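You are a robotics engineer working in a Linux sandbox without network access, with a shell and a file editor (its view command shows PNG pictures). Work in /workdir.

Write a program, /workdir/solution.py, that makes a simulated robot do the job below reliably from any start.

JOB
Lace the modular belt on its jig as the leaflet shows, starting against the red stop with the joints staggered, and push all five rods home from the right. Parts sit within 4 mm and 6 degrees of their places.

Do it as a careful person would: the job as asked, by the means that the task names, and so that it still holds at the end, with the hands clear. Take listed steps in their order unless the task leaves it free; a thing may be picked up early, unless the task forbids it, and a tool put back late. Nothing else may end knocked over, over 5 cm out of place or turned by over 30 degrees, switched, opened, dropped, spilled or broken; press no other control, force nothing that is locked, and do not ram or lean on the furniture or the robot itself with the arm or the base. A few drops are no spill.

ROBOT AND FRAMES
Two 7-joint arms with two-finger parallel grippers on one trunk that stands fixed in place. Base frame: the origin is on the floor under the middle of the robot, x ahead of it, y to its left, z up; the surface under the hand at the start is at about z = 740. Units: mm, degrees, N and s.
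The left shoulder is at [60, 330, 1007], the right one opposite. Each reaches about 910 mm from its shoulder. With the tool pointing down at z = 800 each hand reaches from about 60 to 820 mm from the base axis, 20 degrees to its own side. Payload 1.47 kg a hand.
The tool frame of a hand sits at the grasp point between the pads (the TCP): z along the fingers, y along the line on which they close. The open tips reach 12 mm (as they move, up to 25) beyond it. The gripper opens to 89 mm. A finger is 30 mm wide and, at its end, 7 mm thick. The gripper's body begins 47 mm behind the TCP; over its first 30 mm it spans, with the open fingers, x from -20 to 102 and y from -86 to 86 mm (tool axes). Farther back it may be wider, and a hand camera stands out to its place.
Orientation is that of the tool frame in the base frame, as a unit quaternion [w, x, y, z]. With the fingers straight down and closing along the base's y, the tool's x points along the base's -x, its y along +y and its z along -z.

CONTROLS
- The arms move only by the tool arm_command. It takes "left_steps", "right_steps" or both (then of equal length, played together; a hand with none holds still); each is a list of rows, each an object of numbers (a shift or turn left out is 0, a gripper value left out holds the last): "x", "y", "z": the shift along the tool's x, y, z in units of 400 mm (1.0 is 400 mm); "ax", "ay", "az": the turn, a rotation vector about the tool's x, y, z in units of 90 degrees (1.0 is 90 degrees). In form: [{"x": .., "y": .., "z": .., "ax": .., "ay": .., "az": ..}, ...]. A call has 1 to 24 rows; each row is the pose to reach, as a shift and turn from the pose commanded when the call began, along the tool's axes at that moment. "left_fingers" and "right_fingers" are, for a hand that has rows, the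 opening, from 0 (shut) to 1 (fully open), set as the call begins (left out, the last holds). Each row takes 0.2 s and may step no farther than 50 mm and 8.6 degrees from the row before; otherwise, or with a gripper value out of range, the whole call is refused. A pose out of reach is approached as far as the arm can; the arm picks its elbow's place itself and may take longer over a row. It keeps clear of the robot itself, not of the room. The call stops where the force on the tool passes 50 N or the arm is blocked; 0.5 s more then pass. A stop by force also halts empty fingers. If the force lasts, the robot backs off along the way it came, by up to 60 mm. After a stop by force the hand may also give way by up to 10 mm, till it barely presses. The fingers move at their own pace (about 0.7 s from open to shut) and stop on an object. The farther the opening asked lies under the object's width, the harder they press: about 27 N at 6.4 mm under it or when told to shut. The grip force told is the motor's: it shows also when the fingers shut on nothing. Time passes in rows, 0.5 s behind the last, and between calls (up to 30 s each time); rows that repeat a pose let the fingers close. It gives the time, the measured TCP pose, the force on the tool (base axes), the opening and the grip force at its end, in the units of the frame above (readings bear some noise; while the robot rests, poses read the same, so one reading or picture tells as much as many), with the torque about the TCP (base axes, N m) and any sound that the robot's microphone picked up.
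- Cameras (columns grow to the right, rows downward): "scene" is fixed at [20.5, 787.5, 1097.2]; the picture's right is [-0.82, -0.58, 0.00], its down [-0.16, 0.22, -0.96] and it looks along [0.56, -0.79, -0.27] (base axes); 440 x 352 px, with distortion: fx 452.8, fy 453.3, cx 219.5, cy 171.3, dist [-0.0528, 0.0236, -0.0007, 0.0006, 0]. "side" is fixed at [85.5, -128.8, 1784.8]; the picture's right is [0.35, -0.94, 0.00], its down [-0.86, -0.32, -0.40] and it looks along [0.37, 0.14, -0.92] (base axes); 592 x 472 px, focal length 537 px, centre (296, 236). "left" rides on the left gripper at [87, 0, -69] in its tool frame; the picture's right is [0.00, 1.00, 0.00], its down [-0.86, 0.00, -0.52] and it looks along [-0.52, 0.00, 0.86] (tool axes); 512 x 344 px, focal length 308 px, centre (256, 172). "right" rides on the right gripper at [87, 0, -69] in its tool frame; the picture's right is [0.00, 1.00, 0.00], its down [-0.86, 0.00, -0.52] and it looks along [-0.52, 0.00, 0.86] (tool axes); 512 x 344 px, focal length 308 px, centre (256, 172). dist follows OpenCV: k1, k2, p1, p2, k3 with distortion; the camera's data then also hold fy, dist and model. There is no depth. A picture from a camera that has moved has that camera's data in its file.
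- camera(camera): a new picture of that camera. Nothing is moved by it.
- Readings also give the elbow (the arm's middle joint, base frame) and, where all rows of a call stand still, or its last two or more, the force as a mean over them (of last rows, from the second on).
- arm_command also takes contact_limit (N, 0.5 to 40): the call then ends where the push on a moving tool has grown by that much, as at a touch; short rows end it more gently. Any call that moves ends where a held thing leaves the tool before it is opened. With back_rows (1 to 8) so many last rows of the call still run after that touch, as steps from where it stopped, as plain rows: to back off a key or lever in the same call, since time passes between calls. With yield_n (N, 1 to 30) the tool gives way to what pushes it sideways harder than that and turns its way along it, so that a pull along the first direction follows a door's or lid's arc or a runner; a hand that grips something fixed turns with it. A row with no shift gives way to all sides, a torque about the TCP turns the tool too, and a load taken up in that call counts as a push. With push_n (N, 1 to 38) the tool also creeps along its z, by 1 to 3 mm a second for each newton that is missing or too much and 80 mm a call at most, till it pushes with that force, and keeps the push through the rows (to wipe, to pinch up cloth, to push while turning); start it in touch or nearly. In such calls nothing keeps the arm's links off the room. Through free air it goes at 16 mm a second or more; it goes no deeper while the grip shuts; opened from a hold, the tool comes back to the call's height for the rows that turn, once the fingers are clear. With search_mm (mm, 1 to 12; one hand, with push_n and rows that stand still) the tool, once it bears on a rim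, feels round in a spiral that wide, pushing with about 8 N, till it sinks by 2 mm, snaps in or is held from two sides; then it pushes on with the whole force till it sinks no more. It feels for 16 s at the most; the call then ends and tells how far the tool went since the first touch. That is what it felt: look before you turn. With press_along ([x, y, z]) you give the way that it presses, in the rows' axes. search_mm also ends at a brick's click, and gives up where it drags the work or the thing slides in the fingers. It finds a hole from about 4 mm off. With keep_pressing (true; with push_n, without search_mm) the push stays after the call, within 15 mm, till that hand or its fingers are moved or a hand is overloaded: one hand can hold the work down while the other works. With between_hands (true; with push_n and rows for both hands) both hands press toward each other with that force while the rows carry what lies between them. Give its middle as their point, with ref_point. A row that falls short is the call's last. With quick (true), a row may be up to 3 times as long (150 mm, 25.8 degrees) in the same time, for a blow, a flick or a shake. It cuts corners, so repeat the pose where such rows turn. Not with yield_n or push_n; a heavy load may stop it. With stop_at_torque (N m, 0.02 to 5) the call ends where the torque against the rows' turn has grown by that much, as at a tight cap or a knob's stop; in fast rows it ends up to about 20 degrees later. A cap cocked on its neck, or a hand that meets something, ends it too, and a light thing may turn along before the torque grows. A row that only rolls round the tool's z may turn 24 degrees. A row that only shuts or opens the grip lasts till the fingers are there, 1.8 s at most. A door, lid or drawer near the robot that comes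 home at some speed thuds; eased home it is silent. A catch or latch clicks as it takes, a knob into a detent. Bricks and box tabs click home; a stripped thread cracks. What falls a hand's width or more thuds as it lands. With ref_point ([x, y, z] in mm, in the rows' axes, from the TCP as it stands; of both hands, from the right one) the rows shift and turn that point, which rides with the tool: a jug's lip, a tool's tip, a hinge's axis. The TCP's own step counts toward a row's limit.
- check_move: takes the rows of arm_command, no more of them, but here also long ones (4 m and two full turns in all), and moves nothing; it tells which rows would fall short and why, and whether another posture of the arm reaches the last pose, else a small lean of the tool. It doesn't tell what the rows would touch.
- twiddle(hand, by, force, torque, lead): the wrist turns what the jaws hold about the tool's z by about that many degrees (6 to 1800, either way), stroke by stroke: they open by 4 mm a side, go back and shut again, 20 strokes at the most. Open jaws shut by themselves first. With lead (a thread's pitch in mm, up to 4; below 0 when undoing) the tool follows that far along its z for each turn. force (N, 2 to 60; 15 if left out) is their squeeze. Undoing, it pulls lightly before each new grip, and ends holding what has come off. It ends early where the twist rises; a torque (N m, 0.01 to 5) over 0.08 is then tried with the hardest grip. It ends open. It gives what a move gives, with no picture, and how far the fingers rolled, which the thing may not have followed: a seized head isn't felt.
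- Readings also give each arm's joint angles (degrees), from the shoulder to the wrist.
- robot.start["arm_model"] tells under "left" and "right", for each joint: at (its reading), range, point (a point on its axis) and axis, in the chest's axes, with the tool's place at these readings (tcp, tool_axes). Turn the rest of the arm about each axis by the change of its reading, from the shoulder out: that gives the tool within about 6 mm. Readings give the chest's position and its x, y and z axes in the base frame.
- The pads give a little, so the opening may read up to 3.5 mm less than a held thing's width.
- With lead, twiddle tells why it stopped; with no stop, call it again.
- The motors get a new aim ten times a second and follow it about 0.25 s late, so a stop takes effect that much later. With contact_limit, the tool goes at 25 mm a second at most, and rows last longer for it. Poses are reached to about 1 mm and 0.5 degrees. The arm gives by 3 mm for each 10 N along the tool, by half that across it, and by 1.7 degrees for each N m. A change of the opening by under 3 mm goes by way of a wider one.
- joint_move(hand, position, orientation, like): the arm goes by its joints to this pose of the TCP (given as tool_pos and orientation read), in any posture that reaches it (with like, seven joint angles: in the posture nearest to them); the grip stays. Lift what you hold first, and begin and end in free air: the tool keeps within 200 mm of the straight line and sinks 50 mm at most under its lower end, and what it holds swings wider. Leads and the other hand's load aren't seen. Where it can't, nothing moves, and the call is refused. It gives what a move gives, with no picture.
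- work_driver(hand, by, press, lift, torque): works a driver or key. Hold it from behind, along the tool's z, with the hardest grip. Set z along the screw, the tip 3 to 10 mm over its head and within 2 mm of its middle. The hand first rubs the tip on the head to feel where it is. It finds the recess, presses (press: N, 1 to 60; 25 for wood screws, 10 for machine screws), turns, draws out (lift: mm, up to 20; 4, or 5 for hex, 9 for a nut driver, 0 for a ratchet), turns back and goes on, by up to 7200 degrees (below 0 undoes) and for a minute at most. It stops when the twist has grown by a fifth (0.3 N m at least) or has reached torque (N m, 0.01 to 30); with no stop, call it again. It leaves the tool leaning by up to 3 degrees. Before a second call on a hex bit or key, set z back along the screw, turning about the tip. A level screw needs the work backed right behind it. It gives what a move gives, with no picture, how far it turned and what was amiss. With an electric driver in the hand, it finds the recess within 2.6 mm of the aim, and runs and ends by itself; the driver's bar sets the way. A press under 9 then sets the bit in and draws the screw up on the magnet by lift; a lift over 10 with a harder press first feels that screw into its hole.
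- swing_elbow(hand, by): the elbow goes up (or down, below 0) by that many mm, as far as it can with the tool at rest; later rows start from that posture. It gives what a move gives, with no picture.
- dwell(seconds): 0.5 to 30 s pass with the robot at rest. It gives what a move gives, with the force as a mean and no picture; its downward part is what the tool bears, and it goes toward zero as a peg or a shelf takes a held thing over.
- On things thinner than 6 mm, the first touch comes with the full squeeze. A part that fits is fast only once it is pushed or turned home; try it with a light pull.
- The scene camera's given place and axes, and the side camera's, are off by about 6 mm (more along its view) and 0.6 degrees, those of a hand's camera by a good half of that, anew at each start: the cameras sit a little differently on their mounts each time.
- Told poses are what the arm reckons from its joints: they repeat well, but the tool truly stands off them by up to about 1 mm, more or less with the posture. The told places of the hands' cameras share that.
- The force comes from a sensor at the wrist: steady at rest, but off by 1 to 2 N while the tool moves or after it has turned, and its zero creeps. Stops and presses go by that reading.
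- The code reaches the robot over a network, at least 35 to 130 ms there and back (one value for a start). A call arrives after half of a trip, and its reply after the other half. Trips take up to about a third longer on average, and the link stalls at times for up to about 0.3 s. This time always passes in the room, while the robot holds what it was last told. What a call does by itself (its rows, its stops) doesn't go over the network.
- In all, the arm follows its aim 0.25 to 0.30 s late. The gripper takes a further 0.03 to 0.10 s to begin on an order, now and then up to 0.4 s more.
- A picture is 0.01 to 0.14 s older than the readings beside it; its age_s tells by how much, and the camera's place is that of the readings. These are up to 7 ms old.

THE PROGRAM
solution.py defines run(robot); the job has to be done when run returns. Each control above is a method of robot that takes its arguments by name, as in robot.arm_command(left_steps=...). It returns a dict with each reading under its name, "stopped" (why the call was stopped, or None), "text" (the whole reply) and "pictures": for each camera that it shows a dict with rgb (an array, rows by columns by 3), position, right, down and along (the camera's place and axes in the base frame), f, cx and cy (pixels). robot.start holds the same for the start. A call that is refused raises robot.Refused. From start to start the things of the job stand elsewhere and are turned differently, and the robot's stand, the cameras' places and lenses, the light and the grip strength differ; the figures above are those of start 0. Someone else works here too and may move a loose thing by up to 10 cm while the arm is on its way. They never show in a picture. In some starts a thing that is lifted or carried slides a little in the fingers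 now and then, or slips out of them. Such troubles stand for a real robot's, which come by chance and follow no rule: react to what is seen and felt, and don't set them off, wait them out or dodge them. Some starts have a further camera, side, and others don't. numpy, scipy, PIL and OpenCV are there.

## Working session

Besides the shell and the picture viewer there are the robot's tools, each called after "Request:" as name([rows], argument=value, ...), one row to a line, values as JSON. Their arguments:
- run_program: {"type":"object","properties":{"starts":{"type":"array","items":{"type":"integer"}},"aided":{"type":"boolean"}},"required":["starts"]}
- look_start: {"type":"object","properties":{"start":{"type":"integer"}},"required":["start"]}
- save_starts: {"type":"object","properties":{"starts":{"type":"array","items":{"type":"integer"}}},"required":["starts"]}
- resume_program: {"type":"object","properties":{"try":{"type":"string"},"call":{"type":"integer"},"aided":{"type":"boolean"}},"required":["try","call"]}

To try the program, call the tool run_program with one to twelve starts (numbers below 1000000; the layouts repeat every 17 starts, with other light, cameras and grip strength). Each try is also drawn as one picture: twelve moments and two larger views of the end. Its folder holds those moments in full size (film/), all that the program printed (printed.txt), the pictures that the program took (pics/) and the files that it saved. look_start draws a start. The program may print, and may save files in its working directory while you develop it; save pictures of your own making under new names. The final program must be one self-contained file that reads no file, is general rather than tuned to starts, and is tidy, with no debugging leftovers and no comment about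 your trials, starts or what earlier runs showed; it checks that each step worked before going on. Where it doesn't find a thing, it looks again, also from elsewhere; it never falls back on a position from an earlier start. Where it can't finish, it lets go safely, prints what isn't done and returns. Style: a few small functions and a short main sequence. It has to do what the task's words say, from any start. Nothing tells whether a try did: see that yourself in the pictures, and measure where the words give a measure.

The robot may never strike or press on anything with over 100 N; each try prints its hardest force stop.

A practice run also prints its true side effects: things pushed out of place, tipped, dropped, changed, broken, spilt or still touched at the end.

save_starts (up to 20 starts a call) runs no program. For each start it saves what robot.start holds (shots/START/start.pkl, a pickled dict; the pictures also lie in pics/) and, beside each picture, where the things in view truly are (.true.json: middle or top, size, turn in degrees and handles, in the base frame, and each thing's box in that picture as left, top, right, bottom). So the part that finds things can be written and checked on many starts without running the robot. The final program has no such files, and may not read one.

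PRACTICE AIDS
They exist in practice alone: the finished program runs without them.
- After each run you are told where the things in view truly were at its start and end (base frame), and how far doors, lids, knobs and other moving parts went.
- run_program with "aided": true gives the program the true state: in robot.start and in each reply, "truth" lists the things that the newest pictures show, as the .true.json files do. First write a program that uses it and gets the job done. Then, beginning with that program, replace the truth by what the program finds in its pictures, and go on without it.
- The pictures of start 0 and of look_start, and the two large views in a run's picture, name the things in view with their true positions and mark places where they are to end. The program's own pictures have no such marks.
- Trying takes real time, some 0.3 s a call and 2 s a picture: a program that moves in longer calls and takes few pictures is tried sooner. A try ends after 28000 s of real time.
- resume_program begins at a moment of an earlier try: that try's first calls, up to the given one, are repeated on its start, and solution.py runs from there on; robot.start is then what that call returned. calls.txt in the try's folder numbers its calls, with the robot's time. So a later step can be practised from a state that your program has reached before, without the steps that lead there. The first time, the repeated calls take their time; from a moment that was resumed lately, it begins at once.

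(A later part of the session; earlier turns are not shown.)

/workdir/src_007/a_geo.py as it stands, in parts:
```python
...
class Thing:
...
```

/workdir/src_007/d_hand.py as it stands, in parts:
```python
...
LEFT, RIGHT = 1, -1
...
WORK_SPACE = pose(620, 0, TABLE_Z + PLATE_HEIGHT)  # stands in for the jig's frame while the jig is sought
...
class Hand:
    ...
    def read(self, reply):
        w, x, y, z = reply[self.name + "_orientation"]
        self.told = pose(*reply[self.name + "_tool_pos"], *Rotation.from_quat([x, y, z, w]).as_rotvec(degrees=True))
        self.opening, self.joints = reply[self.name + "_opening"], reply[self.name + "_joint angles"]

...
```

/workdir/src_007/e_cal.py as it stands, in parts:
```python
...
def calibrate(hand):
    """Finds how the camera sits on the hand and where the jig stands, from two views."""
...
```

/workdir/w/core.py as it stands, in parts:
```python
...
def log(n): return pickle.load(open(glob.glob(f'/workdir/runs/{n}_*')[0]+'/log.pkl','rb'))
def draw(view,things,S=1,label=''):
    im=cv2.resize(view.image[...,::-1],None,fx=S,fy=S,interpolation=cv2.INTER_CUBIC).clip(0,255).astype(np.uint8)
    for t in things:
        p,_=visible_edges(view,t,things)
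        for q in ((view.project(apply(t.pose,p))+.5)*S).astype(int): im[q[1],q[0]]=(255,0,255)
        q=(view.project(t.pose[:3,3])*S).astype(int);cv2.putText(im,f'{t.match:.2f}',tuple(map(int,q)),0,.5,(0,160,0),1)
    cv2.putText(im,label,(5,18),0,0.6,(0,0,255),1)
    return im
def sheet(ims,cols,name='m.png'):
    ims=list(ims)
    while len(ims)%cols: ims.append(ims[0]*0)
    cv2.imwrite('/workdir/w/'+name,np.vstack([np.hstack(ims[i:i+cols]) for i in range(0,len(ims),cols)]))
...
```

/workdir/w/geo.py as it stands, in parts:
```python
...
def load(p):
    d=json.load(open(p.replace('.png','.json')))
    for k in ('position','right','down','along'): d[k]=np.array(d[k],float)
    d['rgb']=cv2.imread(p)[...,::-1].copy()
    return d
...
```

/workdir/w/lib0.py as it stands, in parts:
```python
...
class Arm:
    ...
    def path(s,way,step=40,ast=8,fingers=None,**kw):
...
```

Request:
run_program(starts=[17,19,29,32,33,18,20,21,22,24,26,27], aided=true)

```text
start 17: the program ran to its end; ended at 447 s after 293 calls; force stops 0; side effects: none; picture: runs/008_start17/film.png
truly, at the start (base frame, mm): long belt module middle [655.0, 327.0, 747.0], turned -52.0 degrees; short belt module middle [416.0, -411.0, 747.0], turned -97.0 degrees; short flight module middle [378.0, 293.0, 760.0], turned -79.0 degrees; long flight module middle [694.0, 129.0, 760.0], turned -75.0 degrees; long belt module middle [580.0, 159.0, 747.0], turned -118.0 degrees; short belt module middle [497.0, -157.0, 747.0], turned -92.0 degrees; short belt module middle [370.0, -209.0, 747.0], turned -80.0 degrees; long belt module middle [465.0, 286.0, 747.0], turned -84.0 degrees; long flight module middle [545.0, 312.0, 760.0], turned -84.0 degrees; short flight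 module middle [365.0, 200.0, 760.0], turned -82.0 degrees; short belt module middle [382.0, 128.0, 747.0], turned -95.0 degrees; long belt module middle [477.0, 156.0, 747.0], turned -104.0 degrees; hinge rod middle [466.0, -321.0, 757.0], turned 180.0 degrees; hinge rod middle [506.0, -321.0, 757.0], turned 180.0 degrees; hinge rod middle [546.0, -321.0, 757.0], turned 180.0 degrees; hinge rod middle [586.0, -321.0, 757.0], turned 180.0 degrees
truly, at the end (base frame, mm): long belt module middle [655.0, 327.0, 747.0], turned -52.0 degrees; short belt module middle [484.0, -65.0, 791.0], turned -90.0 degrees; short flight module middle [378.0, 293.0, 760.0], turned -79.0 degrees; long flight module middle [573.0, -43.0, 790.0], turned -90.0 degrees; long belt module middle [610.0, 5.0, 777.0], turned -90.0 degrees; short belt module middle [490.0, -66.0, 777.0], turned -90.0 degrees; short belt module middle [483.0, -15.0, 777.0], turned -89.0 degrees; long belt module middle [465.0, 286.0, 747.0], turned -84.0 degrees; long flight module middle [545.0, 312.0, 760.0], turned -84.0 degrees; short flight module middle [573.0, 29.0, 790.0], turned -90.0 degrees; short belt module middle [610.0, -67.0, 777.0], turned -90.0 degrees; long belt module middle [535.0, 4.0, 777.0], turned -90.0 degrees; hinge rod middle [466.0, -321.0, 757.0], turned 180.0 degrees; hinge rod middle [506.0, -321.0, 757.0], turned 180.0 degrees; hinge rod middle [546.0, -321.0, 757.0], turned 180.0 degrees; hinge rod middle [591.0, -23.0, 777.0], turned -180.0 degrees
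Not done: the short belt could not be brought to the jig; 5 of 12 modules are laid, 1 of 5 rods are home.

start 19: the program ran to its end; ended at 416 s after 262 calls; force stops 0; side effects: none; picture: runs/008_start19/film.png
truly, at the start (base frame, mm): long belt module middle [644.0, 322.0, 747.0], turned -100.0 degrees; short belt module middle [401.0, -397.0, 747.0], turned -69.0 degrees; short flight module middle [375.0, 319.0, 760.0], turned -91.0 degrees; long flight module middle [658.0, 171.0, 760.0], turned -81.0 degrees; long belt module middle [556.0, 139.0, 747.0], turned -96.0 degrees; short belt module middle [352.0, -292.0, 747.0], turned -96.0 degrees; short belt module middle [489.0, -167.0, 747.0], turned -65.0 degrees; long belt module middle [460.0, 273.0, 747.0], turned -96.0 degrees; long flight module middle [563.0, 336.0, 760.0], turned -93.0 degrees; short flight module middle [363.0, 244.0, 760.0], turned -89.0 degrees; short belt module middle [378.0, 131.0, 747.0], turned -95.0 degrees; long belt module middle [462.0, 109.0, 747.0], turned -88.0 degrees; hinge rod middle [466.0, -321.0, 757.0], turned 180.0 degrees; hinge rod middle [506.0, -321.0, 757.0], turned 180.0 degrees; hinge rod middle [546.0, -321.0, 757.0], turned 180.0 degrees; hinge rod middle [586.0, -321.0, 757.0], turned 180.0 degrees
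truly, at the end (base frame, mm): long belt module middle [644.0, 322.0, 747.0], turned -100.0 degrees; short belt module middle [401.0, -397.0, 747.0], turned -69.0 degrees; short flight module middle [571.0, 29.0, 790.0], turned -90.0 degrees; long flight module middle [572.0, -43.0, 790.0], turned -90.0 degrees; long belt module middle [610.0, 5.0, 777.0], turned -90.0 degrees; short belt module middle [352.0, -292.0, 747.0], turned -96.0 degrees; short belt module middle [489.0, -167.0, 747.0], turned -65.0 degrees; long belt module middle [460.0, 273.0, 747.0], turned -96.0 degrees; long flight module middle [563.0, 336.0, 760.0], turned -93.0 degrees; short flight module middle [510.0, 90.0, 760.0], turned -90.0 degrees; short belt module middle [610.0, -67.0, 777.0], turned -90.0 degrees; long belt module middle [457.0, 108.0, 747.0], turned -90.0 degrees; hinge rod middle [466.0, -321.0, 757.0], turned 180.0 degrees; hinge rod middle [506.0, -321.0, 757.0], turned 180.0 degrees; hinge rod middle [546.0, -321.0, 757.0], turned 180.0 degrees; hinge rod middle [591.0, -23.0, 777.0], turned 1.0 degrees
Not done: the long belt could not be brought to the jig; 4 of 12 modules are laid, 1 of 5 rods are home.

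start 29: the program ran to its end; ended at 285 s after 156 calls; force stops 0; side effects: none; picture: runs/008_start29/film.png
truly, at the start (base frame, mm): long belt module middle [712.0, 300.0, 747.0], turned -90.0 degrees; short belt module middle [390.0, -358.0, 747.0], turned -69.0 degrees; short flight module middle [373.0, 328.0, 760.0], turned -89.0 degrees; long flight module middle [636.0, 160.0, 760.0], turned -90.0 degrees; long belt module middle [553.0, 139.0, 747.0], turned -94.0 degrees; short belt module middle [378.0, -274.0, 747.0], turned -68.0 degrees; short belt module middle [439.0, -191.0, 747.0], turned -117.0 degrees; long belt module middle [449.0, 298.0, 747.0], turned -90.0 degrees; long flight module middle [550.0, 313.0, 760.0], turned -66.0 degrees; short flight module middle [355.0, 230.0, 760.0], turned -81.0 degrees; short belt module middle [390.0, 145.0, 747.0], turned -129.0 degrees; long belt module middle [476.0, 175.0, 747.0], turned -82.0 degrees; hinge rod middle [466.0, -321.0, 757.0], turned 180.0 degrees; hinge rod middle [506.0, -321.0, 757.0], turned 180.0 degrees; hinge rod middle [546.0, -321.0, 757.0], turned 180.0 degrees; hinge rod middle [586.0, -321.0, 757.0], turned 180.0 degrees
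truly, at the end (base frame, mm): long belt module middle [559.0, 1.0, 791.0], turned -90.0 degrees; short belt module middle [390.0, -358.0, 747.0], turned -69.0 degrees; short flight module middle [373.0, 328.0, 760.0], turned -89.0 degrees; long flight module middle [636.0, 160.0, 760.0], turned -90.0 degrees; long belt module middle [566.0, -11.0, 777.0], turned -90.0 degrees; short belt module middle [378.0, -274.0, 747.0], turned -68.0 degrees; short belt module middle [439.0, -191.0, 747.0], turned -117.0 degrees; long belt module middle [561.0, -100.0, 783.0], turned -102.0 degrees; long flight module middle [550.0, 313.0, 760.0], turned -66.0 degrees; short flight module middle [355.0, 230.0, 760.0], turned -81.0 degrees; short belt module middle [390.0, 145.0, 747.0], turned -129.0 degrees; long belt module middle [574.0, -162.0, 747.0], turned -86.0 degrees; hinge rod middle [466.0, -321.0, 757.0], turned 180.0 degrees; hinge rod middle [506.0, -321.0, 757.0], turned 180.0 degrees; hinge rod middle [546.0, -321.0, 757.0], turned 180.0 degrees; hinge rod middle [586.0, -321.0, 757.0], turned 180.0 degrees
Not done: no long belt is to be seen; 0 of 12 modules are laid, 0 of 5 rods are home.

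start 32: the program ran to its end; ended at 735 s after 465 calls; force stops 1, the hardest at 50 N; side effects: none; picture: runs/008_start32/film.png
truly, at the start (base frame, mm): long belt module middle [706.0, 288.0, 747.0], turned -58.0 degrees; short belt module middle [397.0, -366.0, 747.0], turned -59.0 degrees; short flight module middle [389.0, 310.0, 760.0], turned -72.0 degrees; long flight module middle [631.0, 168.0, 760.0], turned -91.0 degrees; long belt module middle [548.0, 116.0, 747.0], turned -101.0 degrees; short belt module middle [387.0, -268.0, 747.0], turned -100.0 degrees; short belt module middle [428.0, -173.0, 747.0], turned -70.0 degrees; long belt module middle [470.0, 304.0, 747.0], turned -86.0 degrees; long flight module middle [555.0, 300.0, 760.0], turned -92.0 degrees; short flight module middle [354.0, 234.0, 760.0], turned -72.0 degrees; short belt module middle [454.0, 211.0, 747.0], turned -86.0 degrees; long belt module middle [465.0, 119.0, 747.0], turned -92.0 degrees; hinge rod middle [466.0, -321.0, 757.0], turned 180.0 degrees; hinge rod middle [506.0, -321.0, 757.0], turned 180.0 degrees; hinge rod middle [546.0, -321.0, 757.0], turned 180.0 degrees; hinge rod middle [586.0, -321.0, 757.0], turned 180.0 degrees
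truly, at the end (base frame, mm): long belt module middle [497.0, -43.0, 777.0], turned -90.0 degrees; short belt module middle [497.0, 29.0, 777.0], turned -90.0 degrees; short flight module middle [389.0, 310.0, 760.0], turned -72.0 degrees; long flight module middle [573.0, -43.0, 790.0], turned -90.0 degrees; long belt module middle [610.0, 4.0, 777.0], turned -90.0 degrees; short belt module middle [404.0, -171.0, 747.0], turned 79.0 degrees; short belt module middle [535.0, -67.0, 777.0], turned -90.0 degrees; long belt module middle [535.0, 5.0, 777.0], turned -90.0 degrees; long flight module middle [409.0, 26.0, 796.0], turned -90.0 degrees; short flight module middle [573.0, 29.0, 790.0], turned -90.0 degrees; short belt module middle [610.0, -67.0, 777.0], turned -90.0 degrees; long belt module middle [493.0, 111.0, 767.0], turned -97.0 degrees; hinge rod middle [516.0, -23.0, 777.0], turned 180.0 degrees; hinge rod middle [554.0, -23.0, 777.0], turned -180.0 degrees; hinge rod middle [591.0, -23.0, 777.0], turned -180.0 degrees; hinge rod middle [605.0, -256.0, 754.0], turned -171.0 degrees
Not done: no long flight is to be seen; 8 of 12 modules are laid, 3 of 5 rods are home.

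start 33: the program ran to its end; ended at 921 s after 556 calls; force stops 0; side effects: none; picture: runs/008_start33/film.png
truly, at the start (base frame, mm): long belt module middle [645.0, 312.0, 747.0], turned -100.0 degrees; short belt module middle [396.0, -347.0, 747.0], turned -81.0 degrees; short flight module middle [386.0, 332.0, 760.0], turned -116.0 degrees; long flight module middle [639.0, 162.0, 760.0], turned -120.0 degrees; long belt module middle [538.0, 143.0, 747.0], turned -85.0 degrees; short belt module middle [490.0, -160.0, 747.0], turned -94.0 degrees; short belt module middle [405.0, -154.0, 747.0], turned -55.0 degrees; long belt module middle [466.0, 283.0, 747.0], turned -92.0 degrees; long flight module middle [556.0, 305.0, 760.0], turned -76.0 degrees; short flight module middle [382.0, 247.0, 760.0], turned -100.0 degrees; short belt module middle [377.0, 118.0, 747.0], turned -81.0 degrees; long belt module middle [450.0, 122.0, 747.0], turned -93.0 degrees; hinge rod middle [466.0, -321.0, 757.0], turned 180.0 degrees; hinge rod middle [506.0, -321.0, 757.0], turned 180.0 degrees; hinge rod middle [546.0, -321.0, 757.0], turned 180.0 degrees; hinge rod middle [586.0, -321.0, 757.0], turned 180.0 degrees
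truly, at the end (base frame, mm): long belt module middle [371.0, 40.0, 786.0], turned -97.0 degrees; short belt module middle [421.0, 29.0, 777.0], turned -89.0 degrees; short flight module middle [459.0, -67.0, 790.0], turned -90.0 degrees; long flight module middle [573.0, -43.0, 790.0], turned -90.0 degrees; long belt module middle [610.0, 5.0, 777.0], turned -90.0 degrees; short belt module middle [535.0, -67.0, 777.0], turned -90.0 degrees; short belt module middle [497.0, 29.0, 777.0], turned -90.0 degrees; long belt module middle [497.0, -43.0, 777.0], turned -90.0 degrees; long flight module middle [459.0, 5.0, 790.0], turned -90.0 degrees; short flight module middle [573.0, 29.0, 790.0], turned -90.0 degrees; short belt module middle [610.0, -67.0, 777.0], turned -90.0 degrees; long belt module middle [535.0, 5.0, 777.0], turned -90.0 degrees; hinge rod middle [478.0, -23.0, 777.0], turned 180.0 degrees; hinge rod middle [516.0, -23.0, 777.0], turned 180.0 degrees; hinge rod middle [546.0, -321.0, 757.0], turned 180.0 degrees; hinge rod middle [554.0, -23.0, 777.0], turned -180.0 degrees
Not done: no long belt is to be seen; 11 of 12 modules are laid, 4 of 5 rods are home.

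start 18: the program ran to its end; ended at 251 s after 161 calls; force stops 0; side effects: none; picture: runs/008_start18/film.png
truly, at the start (base frame, mm): long belt module middle [671.0, 294.0, 747.0], turned -90.0 degrees; short belt module middle [396.0, -406.0, 747.0], turned -89.0 degrees; short flight module middle [347.0, 335.0, 760.0], turned -91.0 degrees; long flight module middle [662.0, 154.0, 760.0], turned -117.0 degrees; long belt module middle [560.0, 102.0, 747.0], turned -80.0 degrees; short belt module middle [465.0, -154.0, 747.0], turned -83.0 degrees; short belt module middle [357.0, -176.0, 747.0], turned -87.0 degrees; long belt module middle [459.0, 326.0, 747.0], turned -92.0 degrees; long flight module middle [546.0, 277.0, 760.0], turned -77.0 degrees; short flight module middle [441.0, 228.0, 760.0], turned -92.0 degrees; short belt module middle [357.0, 113.0, 747.0], turned -118.0 degrees; long belt module middle [459.0, 107.0, 747.0], turned -85.0 degrees; hinge rod middle [466.0, -321.0, 757.0], turned 180.0 degrees; hinge rod middle [506.0, -321.0, 757.0], turned 180.0 degrees; hinge rod middle [546.0, -321.0, 757.0], turned 180.0 degrees; hinge rod middle [586.0, -321.0, 757.0], turned 180.0 degrees
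truly, at the end (base frame, mm): long belt module middle [671.0, 294.0, 747.0], turned -90.0 degrees; short belt module middle [396.0, -406.0, 747.0], turned -89.0 degrees; short flight module middle [347.0, 335.0, 760.0], turned -91.0 degrees; long flight module middle [662.0, 154.0, 760.0], turned -117.0 degrees; long belt module middle [558.0, 1.0, 777.0], turned -90.0 degrees; short belt module middle [465.0, -154.0, 747.0], turned -83.0 degrees; short belt module middle [357.0, -176.0, 747.0], turned -87.0 degrees; long belt module middle [459.0, 326.0, 747.0], turned -92.0 degrees; long flight module middle [546.0, 277.0, 760.0], turned -77.0 degrees; short flight module middle [441.0, 228.0, 760.0], turned -92.0 degrees; short belt module middle [357.0, 113.0, 747.0], turned -118.0 degrees; long belt module middle [459.0, 107.0, 747.0], turned -85.0 degrees; hinge rod middle [466.0, -321.0, 757.0], turned 180.0 degrees; hinge rod middle [506.0, -321.0, 757.0], turned 180.0 degrees; hinge rod middle [546.0, -321.0, 757.0], turned 180.0 degrees; hinge rod middle [586.0, -321.0, 757.0], turned 180.0 degrees
Not done: the long belt could not be brought to the jig; 0 of 12 modules are laid, 0 of 5 rods are home.

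start 20: the program ran to its end; ended at 691 s after 418 calls; force stops 0; side effects: none; picture: runs/008_start20/film.png
truly, at the start (base frame, mm): long belt module middle [638.0, 256.0, 747.0], turned -67.0 degrees; short belt module middle [385.0, -353.0, 747.0], turned -95.0 degrees; short flight module middle [369.0, 316.0, 760.0], turned -69.0 degrees; long flight module middle [668.0, 134.0, 760.0], turned -88.0 degrees; long belt module middle [540.0, 117.0, 747.0], turned -88.0 degrees; short belt module middle [469.0, -172.0, 747.0], turned -85.0 degrees; short belt module middle [392.0, -191.0, 747.0], turned -79.0 degrees; long belt module middle [466.0, 320.0, 747.0], turned -93.0 degrees; long flight module middle [543.0, 275.0, 760.0], turned -98.0 degrees; short flight module middle [369.0, 243.0, 760.0], turned -87.0 degrees; short belt module middle [368.0, 119.0, 747.0], turned -68.0 degrees; long belt module middle [458.0, 185.0, 747.0], turned -84.0 degrees; hinge rod middle [466.0, -321.0, 757.0], turned 180.0 degrees; hinge rod middle [506.0, -321.0, 757.0], turned 180.0 degrees; hinge rod middle [546.0, -321.0, 757.0], turned 180.0 degrees; hinge rod middle [586.0, -321.0, 757.0], turned 180.0 degrees
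truly, at the end (base frame, mm): long belt module middle [535.0, 5.0, 777.0], turned -90.0 degrees; short belt module middle [385.0, -353.0, 747.0], turned -95.0 degrees; short flight module middle [369.0, 316.0, 760.0], turned -69.0 degrees; long flight module middle [573.0, -43.0, 790.0], turned -90.0 degrees; long belt module middle [646.0, 28.0, 788.0], turned -90.0 degrees; short belt module middle [535.0, -67.0, 777.0], turned -90.0 degrees; short belt module middle [497.0, 29.0, 777.0], turned -90.0 degrees; long belt module middle [445.0, 13.0, 783.0], turned -96.0 degrees; long flight module middle [543.0, 275.0, 760.0], turned -98.0 degrees; short flight module middle [573.0, 29.0, 789.0], turned -90.0 degrees; short belt module middle [610.0, -67.0, 777.0], turned -90.0 degrees; long belt module middle [610.0, 5.0, 777.0], turned -90.0 degrees; hinge rod middle [466.0, -321.0, 757.0], turned 180.0 degrees; hinge rod middle [506.0, -321.0, 757.0], turned 180.0 degrees; hinge rod middle [554.0, -23.0, 777.0], turned -180.0 degrees; hinge rod middle [591.0, -23.0, 777.0], turned -180.0 degrees
Not done: no long belt is to be seen; 7 of 12 modules are laid, 2 of 5 rods are home.

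start 21: the program ran to its end; ended at 565 s after 345 calls; force stops 0; side effects: none; picture: runs/008_start21/film.png
truly, at the start (base frame, mm): long belt module middle [654.0, 319.0, 747.0], turned -63.0 degrees; short belt module middle [388.0, -341.0, 747.0], turned -68.0 degrees; short flight module middle [359.0, 336.0, 760.0], turned -119.0 degrees; long flight module middle [638.0, 161.0, 760.0], turned -113.0 degrees; long belt module middle [550.0, 167.0, 747.0], turned -86.0 degrees; short belt module middle [364.0, -260.0, 747.0], turned -86.0 degrees; short belt module middle [470.0, -132.0, 747.0], turned -116.0 degrees; long belt module middle [463.0, 321.0, 747.0], turned -95.0 degrees; long flight module middle [549.0, 319.0, 760.0], turned -107.0 degrees; short flight module middle [356.0, 212.0, 760.0], turned -86.0 degrees; short belt module middle [356.0, 143.0, 747.0], turned -91.0 degrees; long belt module middle [459.0, 181.0, 747.0], turned -100.0 degrees; hinge rod middle [466.0, -321.0, 757.0], turned 180.0 degrees; hinge rod middle [506.0, -321.0, 757.0], turned 180.0 degrees; hinge rod middle [546.0, -321.0, 757.0], turned 180.0 degrees; hinge rod middle [586.0, -321.0, 757.0], turned 180.0 degrees
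truly, at the end (base frame, mm): long belt module middle [654.0, 319.0, 747.0], turned -63.0 degrees; short belt module middle [483.0, -65.0, 791.0], turned -90.0 degrees; short flight module middle [359.0, 336.0, 760.0], turned -119.0 degrees; long flight module middle [572.0, -43.0, 790.0], turned -90.0 degrees; long belt module middle [610.0, 5.0, 777.0], turned -90.0 degrees; short belt module middle [483.0, -16.0, 784.0], turned -91.0 degrees; short belt module middle [483.0, -59.0, 777.0], turned -91.0 degrees; long belt module middle [463.0, 321.0, 747.0], turned -95.0 degrees; long flight module middle [549.0, 319.0, 760.0], turned -107.0 degrees; short flight module middle [572.0, 29.0, 790.0], turned -90.0 degrees; short belt module middle [610.0, -67.0, 777.0], turned -90.0 degrees; long belt module middle [535.0, 5.0, 777.0], turned -90.0 degrees; hinge rod middle [466.0, -321.0, 757.0], turned 180.0 degrees; hinge rod middle [506.0, -321.0, 757.0], turned 180.0 degrees; hinge rod middle [546.0, -321.0, 757.0], turned 180.0 degrees; hinge rod middle [607.0, -311.0, 757.0], turned 4.0 degrees
Not done: no short belt is to be seen; 5 of 12 modules are laid, 1 of 5 rods are home.

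start 22: the program ran to its end; ended at 571 s after 365 calls; force stops 0; side effects: none; picture: runs/008_start22/film.png
truly, at the start (base frame, mm): long belt module middle [725.0, 277.0, 747.0], turned -88.0 degrees; short belt module middle [363.0, -352.0, 747.0], turned -90.0 degrees; short flight module middle [351.0, 325.0, 760.0], turned -103.0 degrees; long flight module middle [692.0, 77.0, 760.0], turned -90.0 degrees; long belt module middle [576.0, 157.0, 747.0], turned -67.0 degrees; short belt module middle [380.0, -261.0, 747.0], turned -95.0 degrees; short belt module middle [436.0, -148.0, 747.0], turned -79.0 degrees; long belt module middle [455.0, 289.0, 747.0], turned -88.0 degrees; long flight module middle [552.0, 297.0, 760.0], turned -77.0 degrees; short flight module middle [352.0, 226.0, 760.0], turned -99.0 degrees; short belt module middle [356.0, 125.0, 747.0], turned -92.0 degrees; long belt module middle [455.0, 134.0, 747.0], turned -99.0 degrees; hinge rod middle [466.0, -321.0, 757.0], turned 180.0 degrees; hinge rod middle [506.0, -321.0, 757.0], turned 180.0 degrees; hinge rod middle [546.0, -321.0, 757.0], turned 180.0 degrees; hinge rod middle [586.0, -321.0, 757.0], turned 180.0 degrees
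truly, at the end (base frame, mm): long belt module middle [725.0, 277.0, 747.0], turned -88.0 degrees; short belt module middle [535.0, -67.0, 777.0], turned -89.0 degrees; short flight module middle [351.0, 325.0, 760.0], turned -103.0 degrees; long flight module middle [692.0, 77.0, 760.0], turned -90.0 degrees; long belt module middle [610.0, 5.0, 777.0], turned -90.0 degrees; short belt module middle [426.0, -162.0, 747.0], turned 64.0 degrees; short belt module middle [610.0, -67.0, 777.0], turned -90.0 degrees; long belt module middle [455.0, 289.0, 747.0], turned -88.0 degrees; long flight module middle [573.0, -43.0, 790.0], turned -90.0 degrees; short flight module middle [573.0, 29.0, 790.0], turned -90.0 degrees; short belt module middle [397.0, 100.0, 747.0], turned 9.0 degrees; long belt module middle [535.0, 5.0, 777.0], turned -90.0 degrees; hinge rod middle [466.0, -321.0, 757.0], turned 180.0 degrees; hinge rod middle [554.0, -23.0, 777.0], turned -180.0 degrees; hinge rod middle [549.0, -297.0, 761.0], turned -9.0 degrees; hinge rod middle [589.0, -295.0, 757.0], turned 11.0 degrees
Not done: no short belt is to be seen; 6 of 12 modules are laid, 2 of 5 rods are home.

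start 24: the program ran to its end; ended at 702 s after 446 calls; force stops 0; side effects: none; picture: runs/008_start24/film.png
truly, at the start (base frame, mm): long belt module middle [666.0, 248.0, 747.0], turned -99.0 degrees; short belt module middle [394.0, -385.0, 747.0], turned -100.0 degrees; short flight module middle [455.0, 224.0, 760.0], turned -85.0 degrees; long flight module middle [648.0, 117.0, 760.0], turned -52.0 degrees; long belt module middle [544.0, 161.0, 747.0], turned -91.0 degrees; short belt module middle [370.0, -284.0, 747.0], turned -81.0 degrees; short belt module middle [491.0, -191.0, 747.0], turned -115.0 degrees; long belt module middle [461.0, 322.0, 747.0], turned -81.0 degrees; long flight module middle [547.0, 284.0, 760.0], turned -85.0 degrees; short flight module middle [360.0, 240.0, 760.0], turned -108.0 degrees; short belt module middle [370.0, 131.0, 747.0], turned -76.0 degrees; long belt module middle [458.0, 110.0, 747.0], turned -103.0 degrees; hinge rod middle [466.0, -321.0, 757.0], turned 180.0 degrees; hinge rod middle [506.0, -321.0, 757.0], turned 180.0 degrees; hinge rod middle [546.0, -321.0, 757.0], turned 180.0 degrees; hinge rod middle [586.0, -321.0, 757.0], turned 180.0 degrees
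truly, at the end (base frame, mm): long belt module middle [497.0, -43.0, 777.0], turned -90.0 degrees; short belt module middle [394.0, -385.0, 747.0], turned -100.0 degrees; short flight module middle [489.0, 101.0, 760.0], turned -95.0 degrees; long flight module middle [460.0, 5.0, 790.0], turned -90.0 degrees; long belt module middle [535.0, 5.0, 777.0], turned -90.0 degrees; short belt module middle [497.0, 29.0, 777.0], turned -90.0 degrees; short belt module middle [535.0, -67.0, 777.0], turned -90.0 degrees; long belt module middle [461.0, 322.0, 747.0], turned -81.0 degrees; long flight module middle [573.0, -43.0, 790.0], turned -90.0 degrees; short flight module middle [573.0, 29.0, 790.0], turned -90.0 degrees; short belt module middle [610.0, -67.0, 777.0], turned -90.0 degrees; long belt module middle [610.0, 5.0, 777.0], turned -90.0 degrees; hinge rod middle [516.0, -23.0, 777.0], turned -180.0 degrees; hinge rod middle [514.0, -222.0, 753.0], turned -145.0 degrees; hinge rod middle [554.0, -23.0, 777.0], turned 0.0 degrees; hinge rod middle [565.0, -261.0, 755.0], turned -7.0 degrees
Not done: no short flight is to be seen; 9 of 12 modules are laid, 3 of 5 rods are home.

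start 26: the program ran to its end; ended at 188 s after 113 calls; force stops 0; side effects: none; picture: runs/008_start26/film.png
truly, at the start (base frame, mm): long belt module middle [661.0, 296.0, 747.0], turned -64.0 degrees; short belt module middle [355.0, -387.0, 747.0], turned -85.0 degrees; short flight module middle [381.0, 325.0, 760.0], turned -85.0 degrees; long flight module middle [638.0, 135.0, 760.0], turned -90.0 degrees; long belt module middle [547.0, 139.0, 747.0], turned -74.0 degrees; short belt module middle [495.0, -157.0, 747.0], turned -113.0 degrees; short belt module middle [386.0, -234.0, 747.0], turned -77.0 degrees; long belt module middle [452.0, 279.0, 747.0], turned -91.0 degrees; long flight module middle [547.0, 310.0, 760.0], turned -103.0 degrees; short flight module middle [351.0, 244.0, 760.0], turned -87.0 degrees; short belt module middle [382.0, 138.0, 747.0], turned -88.0 degrees; long belt module middle [460.0, 156.0, 747.0], turned -83.0 degrees; hinge rod middle [466.0, -321.0, 757.0], turned 180.0 degrees; hinge rod middle [506.0, -321.0, 757.0], turned 180.0 degrees; hinge rod middle [546.0, -321.0, 757.0], turned 180.0 degrees; hinge rod middle [586.0, -321.0, 757.0], turned 180.0 degrees
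truly, at the end (base frame, mm): long belt module middle [661.0, 296.0, 747.0], turned -64.0 degrees; short belt module middle [355.0, -387.0, 747.0], turned -85.0 degrees; short flight module middle [381.0, 325.0, 760.0], turned -85.0 degrees; long flight module middle [638.0, 135.0, 760.0], turned -90.0 degrees; long belt module middle [594.0, -8.0, 777.0], turned -68.0 degrees; short belt module middle [495.0, -157.0, 747.0], turned -113.0 degrees; short belt module middle [386.0, -234.0, 747.0], turned -77.0 degrees; long belt module middle [531.0, -3.0, 777.0], turned -66.0 degrees; long flight module middle [547.0, 310.0, 760.0], turned -103.0 degrees; short flight module middle [351.0, 244.0, 760.0], turned -87.0 degrees; short belt module middle [382.0, 138.0, 747.0], turned -88.0 degrees; long belt module middle [575.0, -96.0, 782.0], turned -83.0 degrees; hinge rod middle [466.0, -321.0, 757.0], turned 180.0 degrees; hinge rod middle [506.0, -321.0, 757.0], turned 180.0 degrees; hinge rod middle [546.0, -321.0, 757.0], turned 180.0 degrees; hinge rod middle [586.0, -321.0, 757.0], turned 180.0 degrees
Not done: the long belt could not be brought to the jig; 0 of 12 modules are laid, 0 of 5 rods are home.

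start 27: the program ran to its end; ended at 138 s after 88 calls; force stops 0; side effects: none; picture: runs/008_start27/film.png
truly, at the start (base frame, mm): long belt module middle [659.0, 280.0, 747.0], turned -83.0 degrees; short belt module middle [382.0, -379.0, 747.0], turned -97.0 degrees; short flight module middle [376.0, 333.0, 760.0], turned -73.0 degrees; long flight module middle [634.0, 152.0, 760.0], turned -96.0 degrees; long belt module middle [544.0, 146.0, 747.0], turned -83.0 degrees; short belt module middle [478.0, -180.0, 747.0], turned -78.0 degrees; short belt module middle [394.0, -218.0, 747.0], turned -91.0 degrees; long belt module middle [461.0, 330.0, 747.0], turned -98.0 degrees; long flight module middle [547.0, 290.0, 760.0], turned -88.0 degrees; short flight module middle [356.0, 248.0, 760.0], turned -63.0 degrees; short belt module middle [361.0, 152.0, 747.0], turned -91.0 degrees; long belt module middle [457.0, 138.0, 747.0], turned -91.0 degrees; hinge rod middle [466.0, -321.0, 757.0], turned 180.0 degrees; hinge rod middle [506.0, -321.0, 757.0], turned 180.0 degrees; hinge rod middle [546.0, -321.0, 757.0], turned 180.0 degrees; hinge rod middle [586.0, -321.0, 757.0], turned 180.0 degrees
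truly, at the end (base frame, mm): long belt module middle [659.0, 280.0, 747.0], turned -83.0 degrees; short belt module middle [382.0, -379.0, 747.0], turned -97.0 degrees; short flight module middle [376.0, 333.0, 760.0], turned -73.0 degrees; long flight module middle [634.0, 152.0, 760.0], turned -96.0 degrees; long belt module middle [601.0, -1.0, 777.0], turned -94.0 degrees; short belt module middle [478.0, -180.0, 747.0], turned -78.0 degrees; short belt module middle [394.0, -218.0, 747.0], turned -91.0 degrees; long belt module middle [461.0, 330.0, 747.0], turned -98.0 degrees; long flight module middle [547.0, 290.0, 760.0], turned -88.0 degrees; short flight module middle [356.0, 248.0, 760.0], turned -63.0 degrees; short belt module middle [361.0, 152.0, 747.0], turned -91.0 degrees; long belt module middle [546.0, 0.0, 777.0], turned -93.0 degrees; hinge rod middle [466.0, -321.0, 757.0], turned 180.0 degrees; hinge rod middle [506.0, -321.0, 757.0], turned 180.0 degrees; hinge rod middle [546.0, -321.0, 757.0], turned 180.0 degrees; hinge rod middle [586.0, -321.0, 757.0], turned 180.0 degrees
Not done: the long belt could not be brought to the jig; 0 of 12 modules are laid, 0 of 5 rods are home.
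```

```bash
cd /workdir/runs; for d in 008_*; do echo "== $d"; grep -E "^LANDED" $d/trace.txt | sed 's/ module//; s/LANDED//; s/hinge //' | awk '{printf "%s |", $0} END {print ""}' | sed 's/  */ /g; s/\.[0-9]*//g'; done
```

```text
== 008_start17
 long belt [-65 160 -22] yaw -119 tilt 0 [740, 754] | short belt [-255 147 -22] yaw -103 tilt 0 [740, 754] | rod [ -45 -162 -25] yaw -176 tilt 89 [737, 751] | short belt [-151 -55 10] yaw -93 tilt 6 [770, 789] |
== 008_start18

== 008_start19
 long belt [-78 143 -21 ] yaw -130 tilt 0 [740, 754] | short flight [-187 146 5 ] yaw -90 tilt 0 [754, 793] | short flight [-120 177 -8 ] yaw -90 tilt 0 [740, 779] | short flight [-134 111 -1 ] yaw -90 tilt 26 [737, 796] | long belt [-174 127 -21 ] yaw -88 tilt 0 [740, 754] |
== 008_start20
 long belt [-74 82 19] yaw -85 tilt 0 [781, 795] | short belt [-102 -27 8] yaw -93 tilt 0 [770, 784] | long flight [-117 135 -9] yaw -75 tilt 0 [740, 779] | long belt [ 7 278 -21] yaw -72 tilt 0 [740, 754] | short belt [-163 -153 -21] yaw -93 tilt 0 [740, 754] | short belt [-140 48 8] yaw -90 tilt 0 [770, 784] | long belt [-192 32 14] yaw -96 tilt 7 [770, 796] |
== 008_start21
 short belt [-103 -14 8 ] yaw -90 tilt 0 [770, 784] | short flight [-232 205 -7] yaw -126 tilt 0 [740, 779] | long flight [-115 4 21] yaw -90 tilt 0 [770, 809] | short flight [-63 48 21] yaw -90 tilt 0 [770, 809] | rod [ -34 -290 -11] yaw 4 tilt 90 [751, 763] | short belt [-157 -53 11] yaw -96 tilt 6 [770, 790] |
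== 008_start22
 long belt [-61 176 -21 ] yaw -67 tilt 0 [740, 754] | short belt [-224 127 -14] yaw 2 tilt 159 [740, 770] | long belt [-182 152 -22] yaw -98 tilt 0 [740, 754] | short flight [-234 181 -9] yaw -84 tilt 0 [740, 779] | short belt [-225 126 -14] yaw 1 tilt 160 [740, 769] | long belt [-180 152 -22] yaw -99 tilt 0 [740, 754] | long flight [-92 317 -9] yaw -81 tilt 0 [740, 779] | rod [ -51 -275 -8 ] yaw 16 tilt 91 [753, 766] | short belt [-211 -142 -21] yaw 64 tilt 180 [740, 754] | rod [ -88 -277 -7] yaw -9 tilt 89 [752, 769] | rod [ -48 -275 -11] yaw 11 tilt 89 [749, 766] |
== 008_start24
 long belt [-92 180 -21] yaw -90 tilt 0 [740, 754] | long belt [-155 144 -21] yaw -108 tilt 0 [740, 754] | short flight [-147 120 -8] yaw -95 tilt 0 [740, 779] | rod [ -93 -301 -11] yaw 0 tilt 90 [751, 763] | rod [ -70 -240 -13] yaw -16 tilt 80 [735, 775] | long belt [-153 23 8] yaw -90 tilt 0 [770, 784] | short belt [-162 -125 -22] yaw -103 tilt 0 [740, 754] | long belt [ 32 266 -22] yaw -102 tilt 0 [740, 754] | rod [-123 -202 -16] yaw -145 tilt 82 [736, 769] | long flight [ 8 136 -8 ] yaw -36 tilt 0 [740, 779] |
== 008_start26
 long belt [-70 34 14] yaw -76 tilt 7 [770, 797] |
== 008_start27
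 long belt [-70 35 14] yaw -85 tilt 7 [770, 797] |
== 008_start29
 long belt [-81 42 15] yaw -98 tilt 8 [770, 798] |
== 008_start32
 short belt [-180 231 -22 ] yaw -88 tilt 0 [740, 754] | long flight [-116 -2 20] yaw -91 tilt 0 [770, 809] | rod [ -31 -236 -14] yaw -171 tilt 81 [736, 772] | long belt [-165 119 0] yaw -79 tilt 29 [739, 801] | short belt [-233 -151 -22] yaw 79 tilt 180 [740, 754] | rod [-147 -231 -14] yaw -142 tilt 81 [736, 771] | long flight [-228 45 27] yaw -90 tilt 9 [770, 823] |
== 008_start33
 short belt [-147 26 7] yaw -87 tilt 0 [770, 784] | short flight [-269 269 -8] yaw -105 tilt 0 [740, 779] | rod [ -46 -210 -14] yaw -143 tilt 81 [736, 771] | rod [ -72 -168 -25] yaw -176 tilt 89 [737, 751] | short belt [-209 -24 7 ] yaw -85 tilt 0 [770, 784] | long flight [-169 170 -9] yaw -82 tilt 0 [740, 779] | short flight [-241 210 -9] yaw -115 tilt 0 [740, 779] | rod [-171 -300 -12] yaw 180 tilt 90 [751, 763] | short belt [-246 -276 -21] yaw -82 tilt 0 [740, 754] | long belt [-266 60 17] yaw -97 tilt 11 [769, 803] | short belt [-215 49 8] yaw -89 tilt 0 [770, 784] |
```

```bash
cd /workdir/runs && sed -n 28,75p 008_start18/trace.txt | cut -c1-150
```

```text
  #22 draw_clear 44.0 l [564.0, 119.5, 770.1] F [-0.4, -0.1, -0.5] o 51.5
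  #23 carry 45.4 l [563.7, 119.4, 817.8] F [-0.5, -0.4, -0.1] o 51.5
  #24 carry 47.2 l [562.1, -3.0, 815.4] F [-0.4, -0.2, -0.3] o 51.5
  #25 see_in_hand camera left
    track jig [0.02 0.27 0.44 0.   0.   0.  ] m0.72 True
SEE_IN_HAND None long belt [-75.26  20.48  16.68   0.14   0.23   0.36] m0.97
CARRY True long belt [-75.26  20.48  16.68   0.14   0.23   0.36] m0.97
  #26 set_down 49.2 l [559.5, -1.8, 799.0] F [0.0, 0.6, 0.6] o 51.5 stopped in row 6 (left hand): the force on the tool changed by as much as was aske
  #27 set_down 50.4 l [559.6, -1.8, 799.0] F [0.2, -0.1, 0.0] o 59.8
  #28 set_down 51.6 l [559.9, -1.8, 848.8] F [-0.2, 0.5, -0.1] o 59.8
SET_DOWN True long belt [-78.3  21.5   0.    0.    0.    0. ] m0.97
  #29 take_by_knuckle 55.0 l [533.1, -6.9, 820.0] F [0.1, 0.5, 0.1] o 16.6
  #30 take_by_knuckle camera left
    track jig [0. 0. 0. 0. 0. 0.] m0.28 False
    track long belt [-78.3  21.5   0.    0.    0.    0. ] m0.41 False
  #31 take_by_knuckle 56.1 l [533.4, -6.8, 848.5] F [0.3, 0.3, 0.3] o 16.6
TAKE_BY_KNUCKLE False long belt [-78.3  21.5   0.    0.    0.    0. ] m0.41
  #32 unwind 58.3 r [517.3, -309.6, 932.1] F [-0.2, 0.4, 0.0] o 88.9
  #33 approach 61.7 l [561.8, 10.1, 877.8] F [-0.4, 0.1, 0.2] o 61.9
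  #34 approach camera left
    found []
    found ['long belt [-78.  22.   0.] 1.00']
APPROACH left long belt [-77.8   21.58   0.31   0.     0.    -0.14] m1.00
  #35 pick 65.3 l [561.7, -1.2, 831.1] F [-0.2, 0.2, 0.2] o 61.9
  #36 pick camera left
  #37 pick 67.6 l [561.7, -2.4, 798.8] F [-0.2, 0.0, -0.1] o 61.9
  #38 pick 69.3 l [561.8, -2.5, 799.0] F [-0.2, -0.1, -0.3] o 51.5
PICK True long belt [-77.78  21.6    0.81   0.     0.    -0.02] m0.98
  #39 carry 70.3 l [561.6, -1.9, 818.6] F [0.1, 0.1, 0.0] o 51.5
  #40 carry 71.3 l [561.8, -2.0, 815.2] F [0.0, -0.2, 0.2] o 51.5
  #41 see_in_hand camera left
    track jig [-0.03 -0.08 -0.1   0.    0.    0.  ] m0.70 True
SEE_IN_HAND None long belt [-75.43  21.69  16.51   0.07   0.18   0.16] m0.97
CARRY True long belt [-75.43  21.69  16.51   0.07   0.18   0.16] m0.97
  #42 set_down 73.4 l [559.1, -3.0, 799.3] F [0.2, 0.1, -0.1] o 51.5 stopped in row 6 (left hand): the force on the tool changed by as much as was ask
  #43 set_down 74.6 l [559.1, -3.0, 799.3] F [0.3, 0.3, -0.4] o 59.8
  #44 set_down 75.8 l [559.3, -3.4, 848.8] F [0.0, 0.3, -0.1] o 59.8
SET_DOWN True long belt [-78.3  21.5   0.    0.    0.    0. ] m0.97
  #45 take_by_knuckle 79.2 l [532.6, -8.1, 819.7] F [0.1, 0.7, -0.3] o 17.3
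  #46 take_by_knuckle camera left
    track jig [0. 0. 0. 0. 0. 0.] m0.26 False
    track long belt [-78.3  21.5   0.    0.    0.    0. ] m0.51 False
  #47 take_by_knuckle 80.3 l [532.9, -8.7, 848.3] F [0.4, 0.2, -0.2] o 17.3
TAKE_BY_KNUCKLE False long belt [-78.3  21.5   0.    0.    0.    0. ] m0.51
  #48 unwind 82.5 r [517.3, -309.5, 932.1] F [-0.1, 0.5, 0.1] o 88.9
  #49 approach 85.9 l [561.4, 10.5, 878.0] F [0.0, 0.0, -0.6] o 61.9
  #50 approach camera left
    found []
```

```bash
cd /workdir/runs && grep -H "^CAL" 00[678]*/trace.txt | sed 's/\/trace.txt:CAL//' | awk '{$1=$1};1' | sort -k2,2 | cut -c1-120; sed -n 1,18p 008_start18/trace.txt | cut -c1-120; cat ../w/rp.py
```

```text
006_start1 left [637.8 -19.73 769.28 0. 0. 0.09] [-2.29 -0.68 -0.25 0.2 -0.21 -0.32]
006_start2 left [637.97 -18.69 768.78 0. 0. 0.15] [-3.84 1.23 -0.57 0.15 0.21 0.11]
007_start1 left [637.76 -19.72 769.25 0. 0. 0.08] [-2.28 -0.57 -0.3 0.25 -0.23 -0.33]
007_start10 left [637.45 -20.17 769.06 0. 0. 0.01] [-1.94 -1. 0.08 0.23 0.02 -0.02]
007_start11 left [636.94 -19.75 768.66 0. 0. 0.11] [ 0.6 -3.79 3.98 -0.42 0.06 -0.02]
007_start13 left [636.93 -19.79 768.84 0. 0. 0.17] [ 0.27 -1.13 -2.43 -0.29 -0.23 0.14]
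007_start14 left [636.27 -21.99 770.85 0. 0. -0.54] [ 3.55 -0.8 -1.17 -0.14 0.03 0.51]
007_start3 left [637.04 -19.37 768.52 0. 0. 0.09] [ 0.24 -1.02 5.77 0.12 -0.11 -0.02]
007_start4 left [636.32 -19.62 768.05 0. 0. 0.02] [ 1.86 -0.65 0.07 -0.03 -0.07 0.21]
007_start5 left [637.35 -20.38 769.34 0. 0. -0.17] [ 1.26 -1.51 8.11 -0.11 0.36 0.27]
007_start6 left [636.82 -19.79 768.58 0. 0. -0.07] [-0.95 -0.28 3.08 0.52 -0.02 -0.21]
007_start7 left [637.36 -20.08 768.81 0. 0. 0.06] [-1.94 -3.01 2.67 -0.28 0.02 -0.13]
007_start8 left [637.28 -19.95 768.93 0. 0. 0.01] [-0.72 -2.95 3.79 0.19 0.01 -0.11]
007_start9 left [638.3 -19.75 769.22 0. 0. -0.09] [ 2.01 2.81 -2. -0.06 0.22 -0.4 ]
008_start17 left [637.31 -20.02 769.23 0. 0. 0.02] [ 0.19 0.85 0.88 -0.13 0.13 0.13]
008_start18 left [639.63 -23.86 772.9 0. 0. -0.21] [-3.39 -0.48 -0.01 -0.14 0.15 0.18]
008_start19 left [636.99 -19.72 768.3 0. 0. 0.03] [ 1.11 1.52 -2.03 -0.18 0.09 0.19]
008_start20 left [637.57 -19.57 768.41 0. 0. 0.01] [ 1.32 -0.09 6.41 -0.11 -0.01 0.1 ]
008_start21 left [636.65 -21.18 768.23 0. 0. -0.11] [-0.32 4.53 -0.69 0.08 -0.05 -0.62]
008_start22 left [636.96 -19.99 768.3 0. 0. -0.13] [ 1.29 -5.1 -6.29 0.42 -0.24 -0.05]
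008_start24 left [637.15 -19.31 768.87 0. 0. 0.14] [ 0.53 3.03 2. -0.1 0.15 -0.23]
008_start26 left [637.3 -19.96 768.64 0. 0. 0.02] [ 0.11 -1.13 -4.72 -0.12 -0.16 -0. ]
008_start27 left [637.09 -19.68 768.91 0. 0. -0.05] [ 1.41 -1.48 2.75 0.08 0.14 0.05]
008_start29 left [638.1 -19.3 768.74 0. 0. 0.16] [ 4.13 0.48 -5.91 0. -0.1 -0.28]
008_start32 left [636.89 -19.7 768.44 0. 0. -0.01] [-1.44 -0.39 -3.82 -0.02 0.16 0.11]
008_start33 left [636.87 -20.64 768.89 0. 0. -0.08] [ 0.29 2.86 -0.45 -0.34 0.14 0.02]
006_start1 right [636.77 -19.64 768.67 0. 0. 0. ] [ 0.1 2.01 5.45 0.2 0.04 -0.08]
006_start2 right [637.01 -19.15 769.21 0. 0. 0.03] [-4.28 1.06 -2.09 -0.01 -0.1 -0.09]
007_start1 right [637.01 -19.8 768.75 0. 0. 0.12] [-0.06 1.93 5.48 0.16 0.12 -0.09]
007_start10 right [637.4 -19.73 768.99 0. 0. 0.02] [-0.74 -0.78 0.43 -0.21 -0.24 0.15]
007_start11 right [637.16 -19.41 768.76 0. 0. 0.05] [ 3.1 -0.35 1.49 0.38 -0.4 0.12]
007_start13 right [637.39 -19.74 769. 0. 0. 0.03] [-2.81 0.75 6.45 -0.08 -0.17 -0.3 ]
007_start14 right [637.66 -20.62 768.88 0. 0. -0.04] [-0.8 2.18 1.03 -0.23 -0.28 0.03]
007_start3 right [637.12 -19.4 768.89 0. 0. -0.02] [ 1.78 -1.12 0.21 0.4 -0.22 -0.32]
007_start4 right [637.38 -20. 768.42 0. 0. 0.05] [-0.69 3.79 5.31 0.34 -0.03 -0.37]
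007_start5 right [636.72 -19.3 767.7 0. 0. 0.14] [ 4.6 1.24 -4.7 0.19 -0.36 -0.15]
007_start6 right [637.31 -19.61 768.77 0. 0. -0. ] [-0.64 -2.56 0.71 0.03 0.07 -0.27]
007_start7 right [637.62 -20.05 769.02 0. 0. -0.14] [ 3.53 1.52 -2.89 0.59 0.03 0.06]
007_start8 right [636.6 -18.36 768.36 0. 0. 0.21] [ 1.03 -0.97 2.4 -0.27 -0.09 0.1 ]
007_start9 right [637.52 -18.81 768.6 0. 0. 0.01] [ 2.39 3.24 5.21 -0.27 -0.12 -0.06]
008_start17 right [637.36 -18.53 769.25 0. 0. -0.22] [ 0.1 0.89 0.57 -0.2 -0.33 0.27]
008_start18 right [637.6 -19.58 769.58 0. 0. -0.02] [ 3.24 -2.52 -0.02 0.1 -0.23 -0.27]
008_start19 right [635.22 -19.34 767.44 0. 0. 0.13] [-0.9 0.21 0.35 0.37 0.03 0.13]
008_start20 right [636.74 -20.61 767.77 0. 0. -0.07] [-1.31 0.89 2.39 -0.12 0.35 -0.17]
008_start21 right [637.11 -20.16 768.31 0. 0. -0.03] [ 0.49 -0.85 -8.25 0.1 0.04 0.24]
008_start22 right [637.08 -19.23 768.72 0. 0. 0.16] [-2.65 -2.82 0.54 0.01 -0.11 0.34]
008_start24 right [637.12 -19.35 768.36 0. 0. 0.1 ] [ 1.57 2.89 1.16 -0.05 -0.13 0.11]
008_start26 right [637.21 -18.91 769.19 0. 0. 0.14] [-0.36 0.68 0.65 0.09 -0.02 0.07]
008_start27 right [636.97 -19.27 768.95 0. 0. 0.16] [-1.58 -1.35 3.4 -0.08 0.29 -0.23]
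008_start29 right [637.17 -19.64 768.65 0. 0. 0.09] [ 3.47 -1.82 10.42 -0.42 0.06 -0.27]
008_start32 right [636.74 -19.44 768.77 0. 0. 0.01] [-1.79 3.7 4.98 -0.34 -0.17 -0.1 ]
008_start33 right [637.11 -19.78 768.86 0. 0. -0.04] [-0.27 -0.95 -4.84 -0.14 -0.48 -0. ]
  #1 park 3.4 l [500.2, 289.8, 932.2] F [-0.2, 0.0, 0.6] o 88.9
  #2 sight_jig 6.8 r [504.6, 45.5, 907.2] F [-0.1, 0.3, 0.1] o 88.9
  #3 sight_jig camera right
  #4 calibrate 10.8 r [527.7, -20.9, 877.8] F [-0.3, 0.7, 0.1] o 88.9
  #5 calibrate camera right
CAL right [637.6  -19.58 769.58   0.     0.    -0.02] [ 3.24 -2.52 -0.02  0.1  -0.23 -0.27]
  #6 park 14.4 r [517.3, -309.7, 932.2] F [-0.1, 0.4, -0.1] o 88.9
  #7 unwind 16.6 r [517.3, -309.6, 932.1] F [-0.1, 0.7, 0.0] o 88.9
  #8 sight_jig 19.6 l [505.0, -45.9, 906.9] F [-0.3, 0.5, 0.4] o 88.9
  #9 sight_jig camera left
  #10 calibrate 23.9 l [530.1, -23.6, 880.7] F [-0.1, 0.6, 0.0] o 88.9
  #11 calibrate camera left
CAL left [639.63 -23.86 772.9    0.     0.    -0.21] [-3.39 -0.48 -0.01 -0.14  0.15  0.18]
  #12 unwind 26.4 r [517.3, -309.5, 932.1] F [-0.1, 0.3, 0.1] o 88.9
  #13 approach 29.8 l [529.7, 117.0, 985.9] F [0.1, 0.2, 0.4] o 88.9
  #14 approach camera left
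    found ['long belt [-77. 122. -30.] 0.99', 'long belt [-179.  348.  -30.] 0.93', 'long belt [-179.  128.  -30.] 0.91'
  #15 unwind 33.2 r [517.3, -309.6, 932.1] F [-0.2, 0.2, 0.1] o 88.9
# replay a log through the present (or the run's own) program: rp.py rundir [own]
import sys,glob,pickle,io
d=glob.glob(f'/workdir/runs/{sys.argv[1]}')[0];st,L=pickle.load(open(d+'/log.pkl','rb'))
class End(BaseException): pass
class R:
    start=st;n=0;stop=10**9
    class Refused(Exception): pass
    def __getattr__(s,k):
        def f(**a):
            if s.n>=min(len(L),s.stop): raise End
            if (k=='camera')!=(L[s.n][0]=='camera'):
                if k!='camera': return s.last
                while L[s.n][0]!='camera': s.n+=1
            s.n+=1
            if k!='camera': s.last=L[s.n-1][2]
            return L[s.n-1][2]
        return f
G={'REPLAY':1,'TRACE':open('/workdir/w/trace.txt','w')}
exec(open(d+'/solution.py' if 'own' in sys.argv else '/workdir/solution.py').read(),G)
r=R()
if __name__=='__main__':
    try: G['run'](r)
    except End: print('end at',r.n)
```

```bash
cd /workdir/w && cat > calx.py <<'E'
import glob,pickle,os
C=pickle.load(open('cal.pkl','rb')) if os.path.exists('cal.pkl') else {}
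for d in sorted(glob.glob('/workdir/runs/0*')):
    n=d.split('/')[-1]
    if int(n[:3])<6 or (n,'left') in C or not os.path.exists(d+'/log.pkl'): continue
    st,L=pickle.load(open(d+'/log.pkl','rb'))
    for h in ('right','left'):
        ix=[i for i,(k,a,r) in enumerate(L) if k=='camera' and a['camera']==h][:2]
        C[n,h]=[({k:v for k,v in L[i-1][2].items() if k.startswith(h)},L[i][2]['pictures'][h]) for i in ix]
pickle.dump(C,open('cal.pkl','wb'));print(len(C))
E
python3 calx.py; cat > c1.py <<'E'
from core import *
C=pickle.load(open('cal.pkl','rb'))
class R:
    def __init__(s,c,h): s.c=c;s.i=0;s.h=h;s.start=c[0][0]
    def camera(s,camera): s.i+=1;return {'pictures':{s.h:s.c[s.i-1][1]}}
def mk(key):
    r=R(C[key],key[1]);h=Hand(r,LEFT if key[1]=='left' else RIGHT);h.views=[]
    h.travel=lambda *a,**k:h.read(r.c[r.i][0])
    def look(): h.views.append(Hand.look(h));return h.view
    h.look=look
    return h
if __name__=='__main__':
    ims=[]
    for key in (('008_start18','left'),('007_start14','left')):
        h=mk(key);calibrate(h);jig=Thing('jig',inv(WORK_SPACE)@inv(h.base))
        for v in h.views: ims.append(draw(v,[jig,v.fingers],1.6))
    sheet(ims,2)
E
python3 c1.py
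```

```text
52
```

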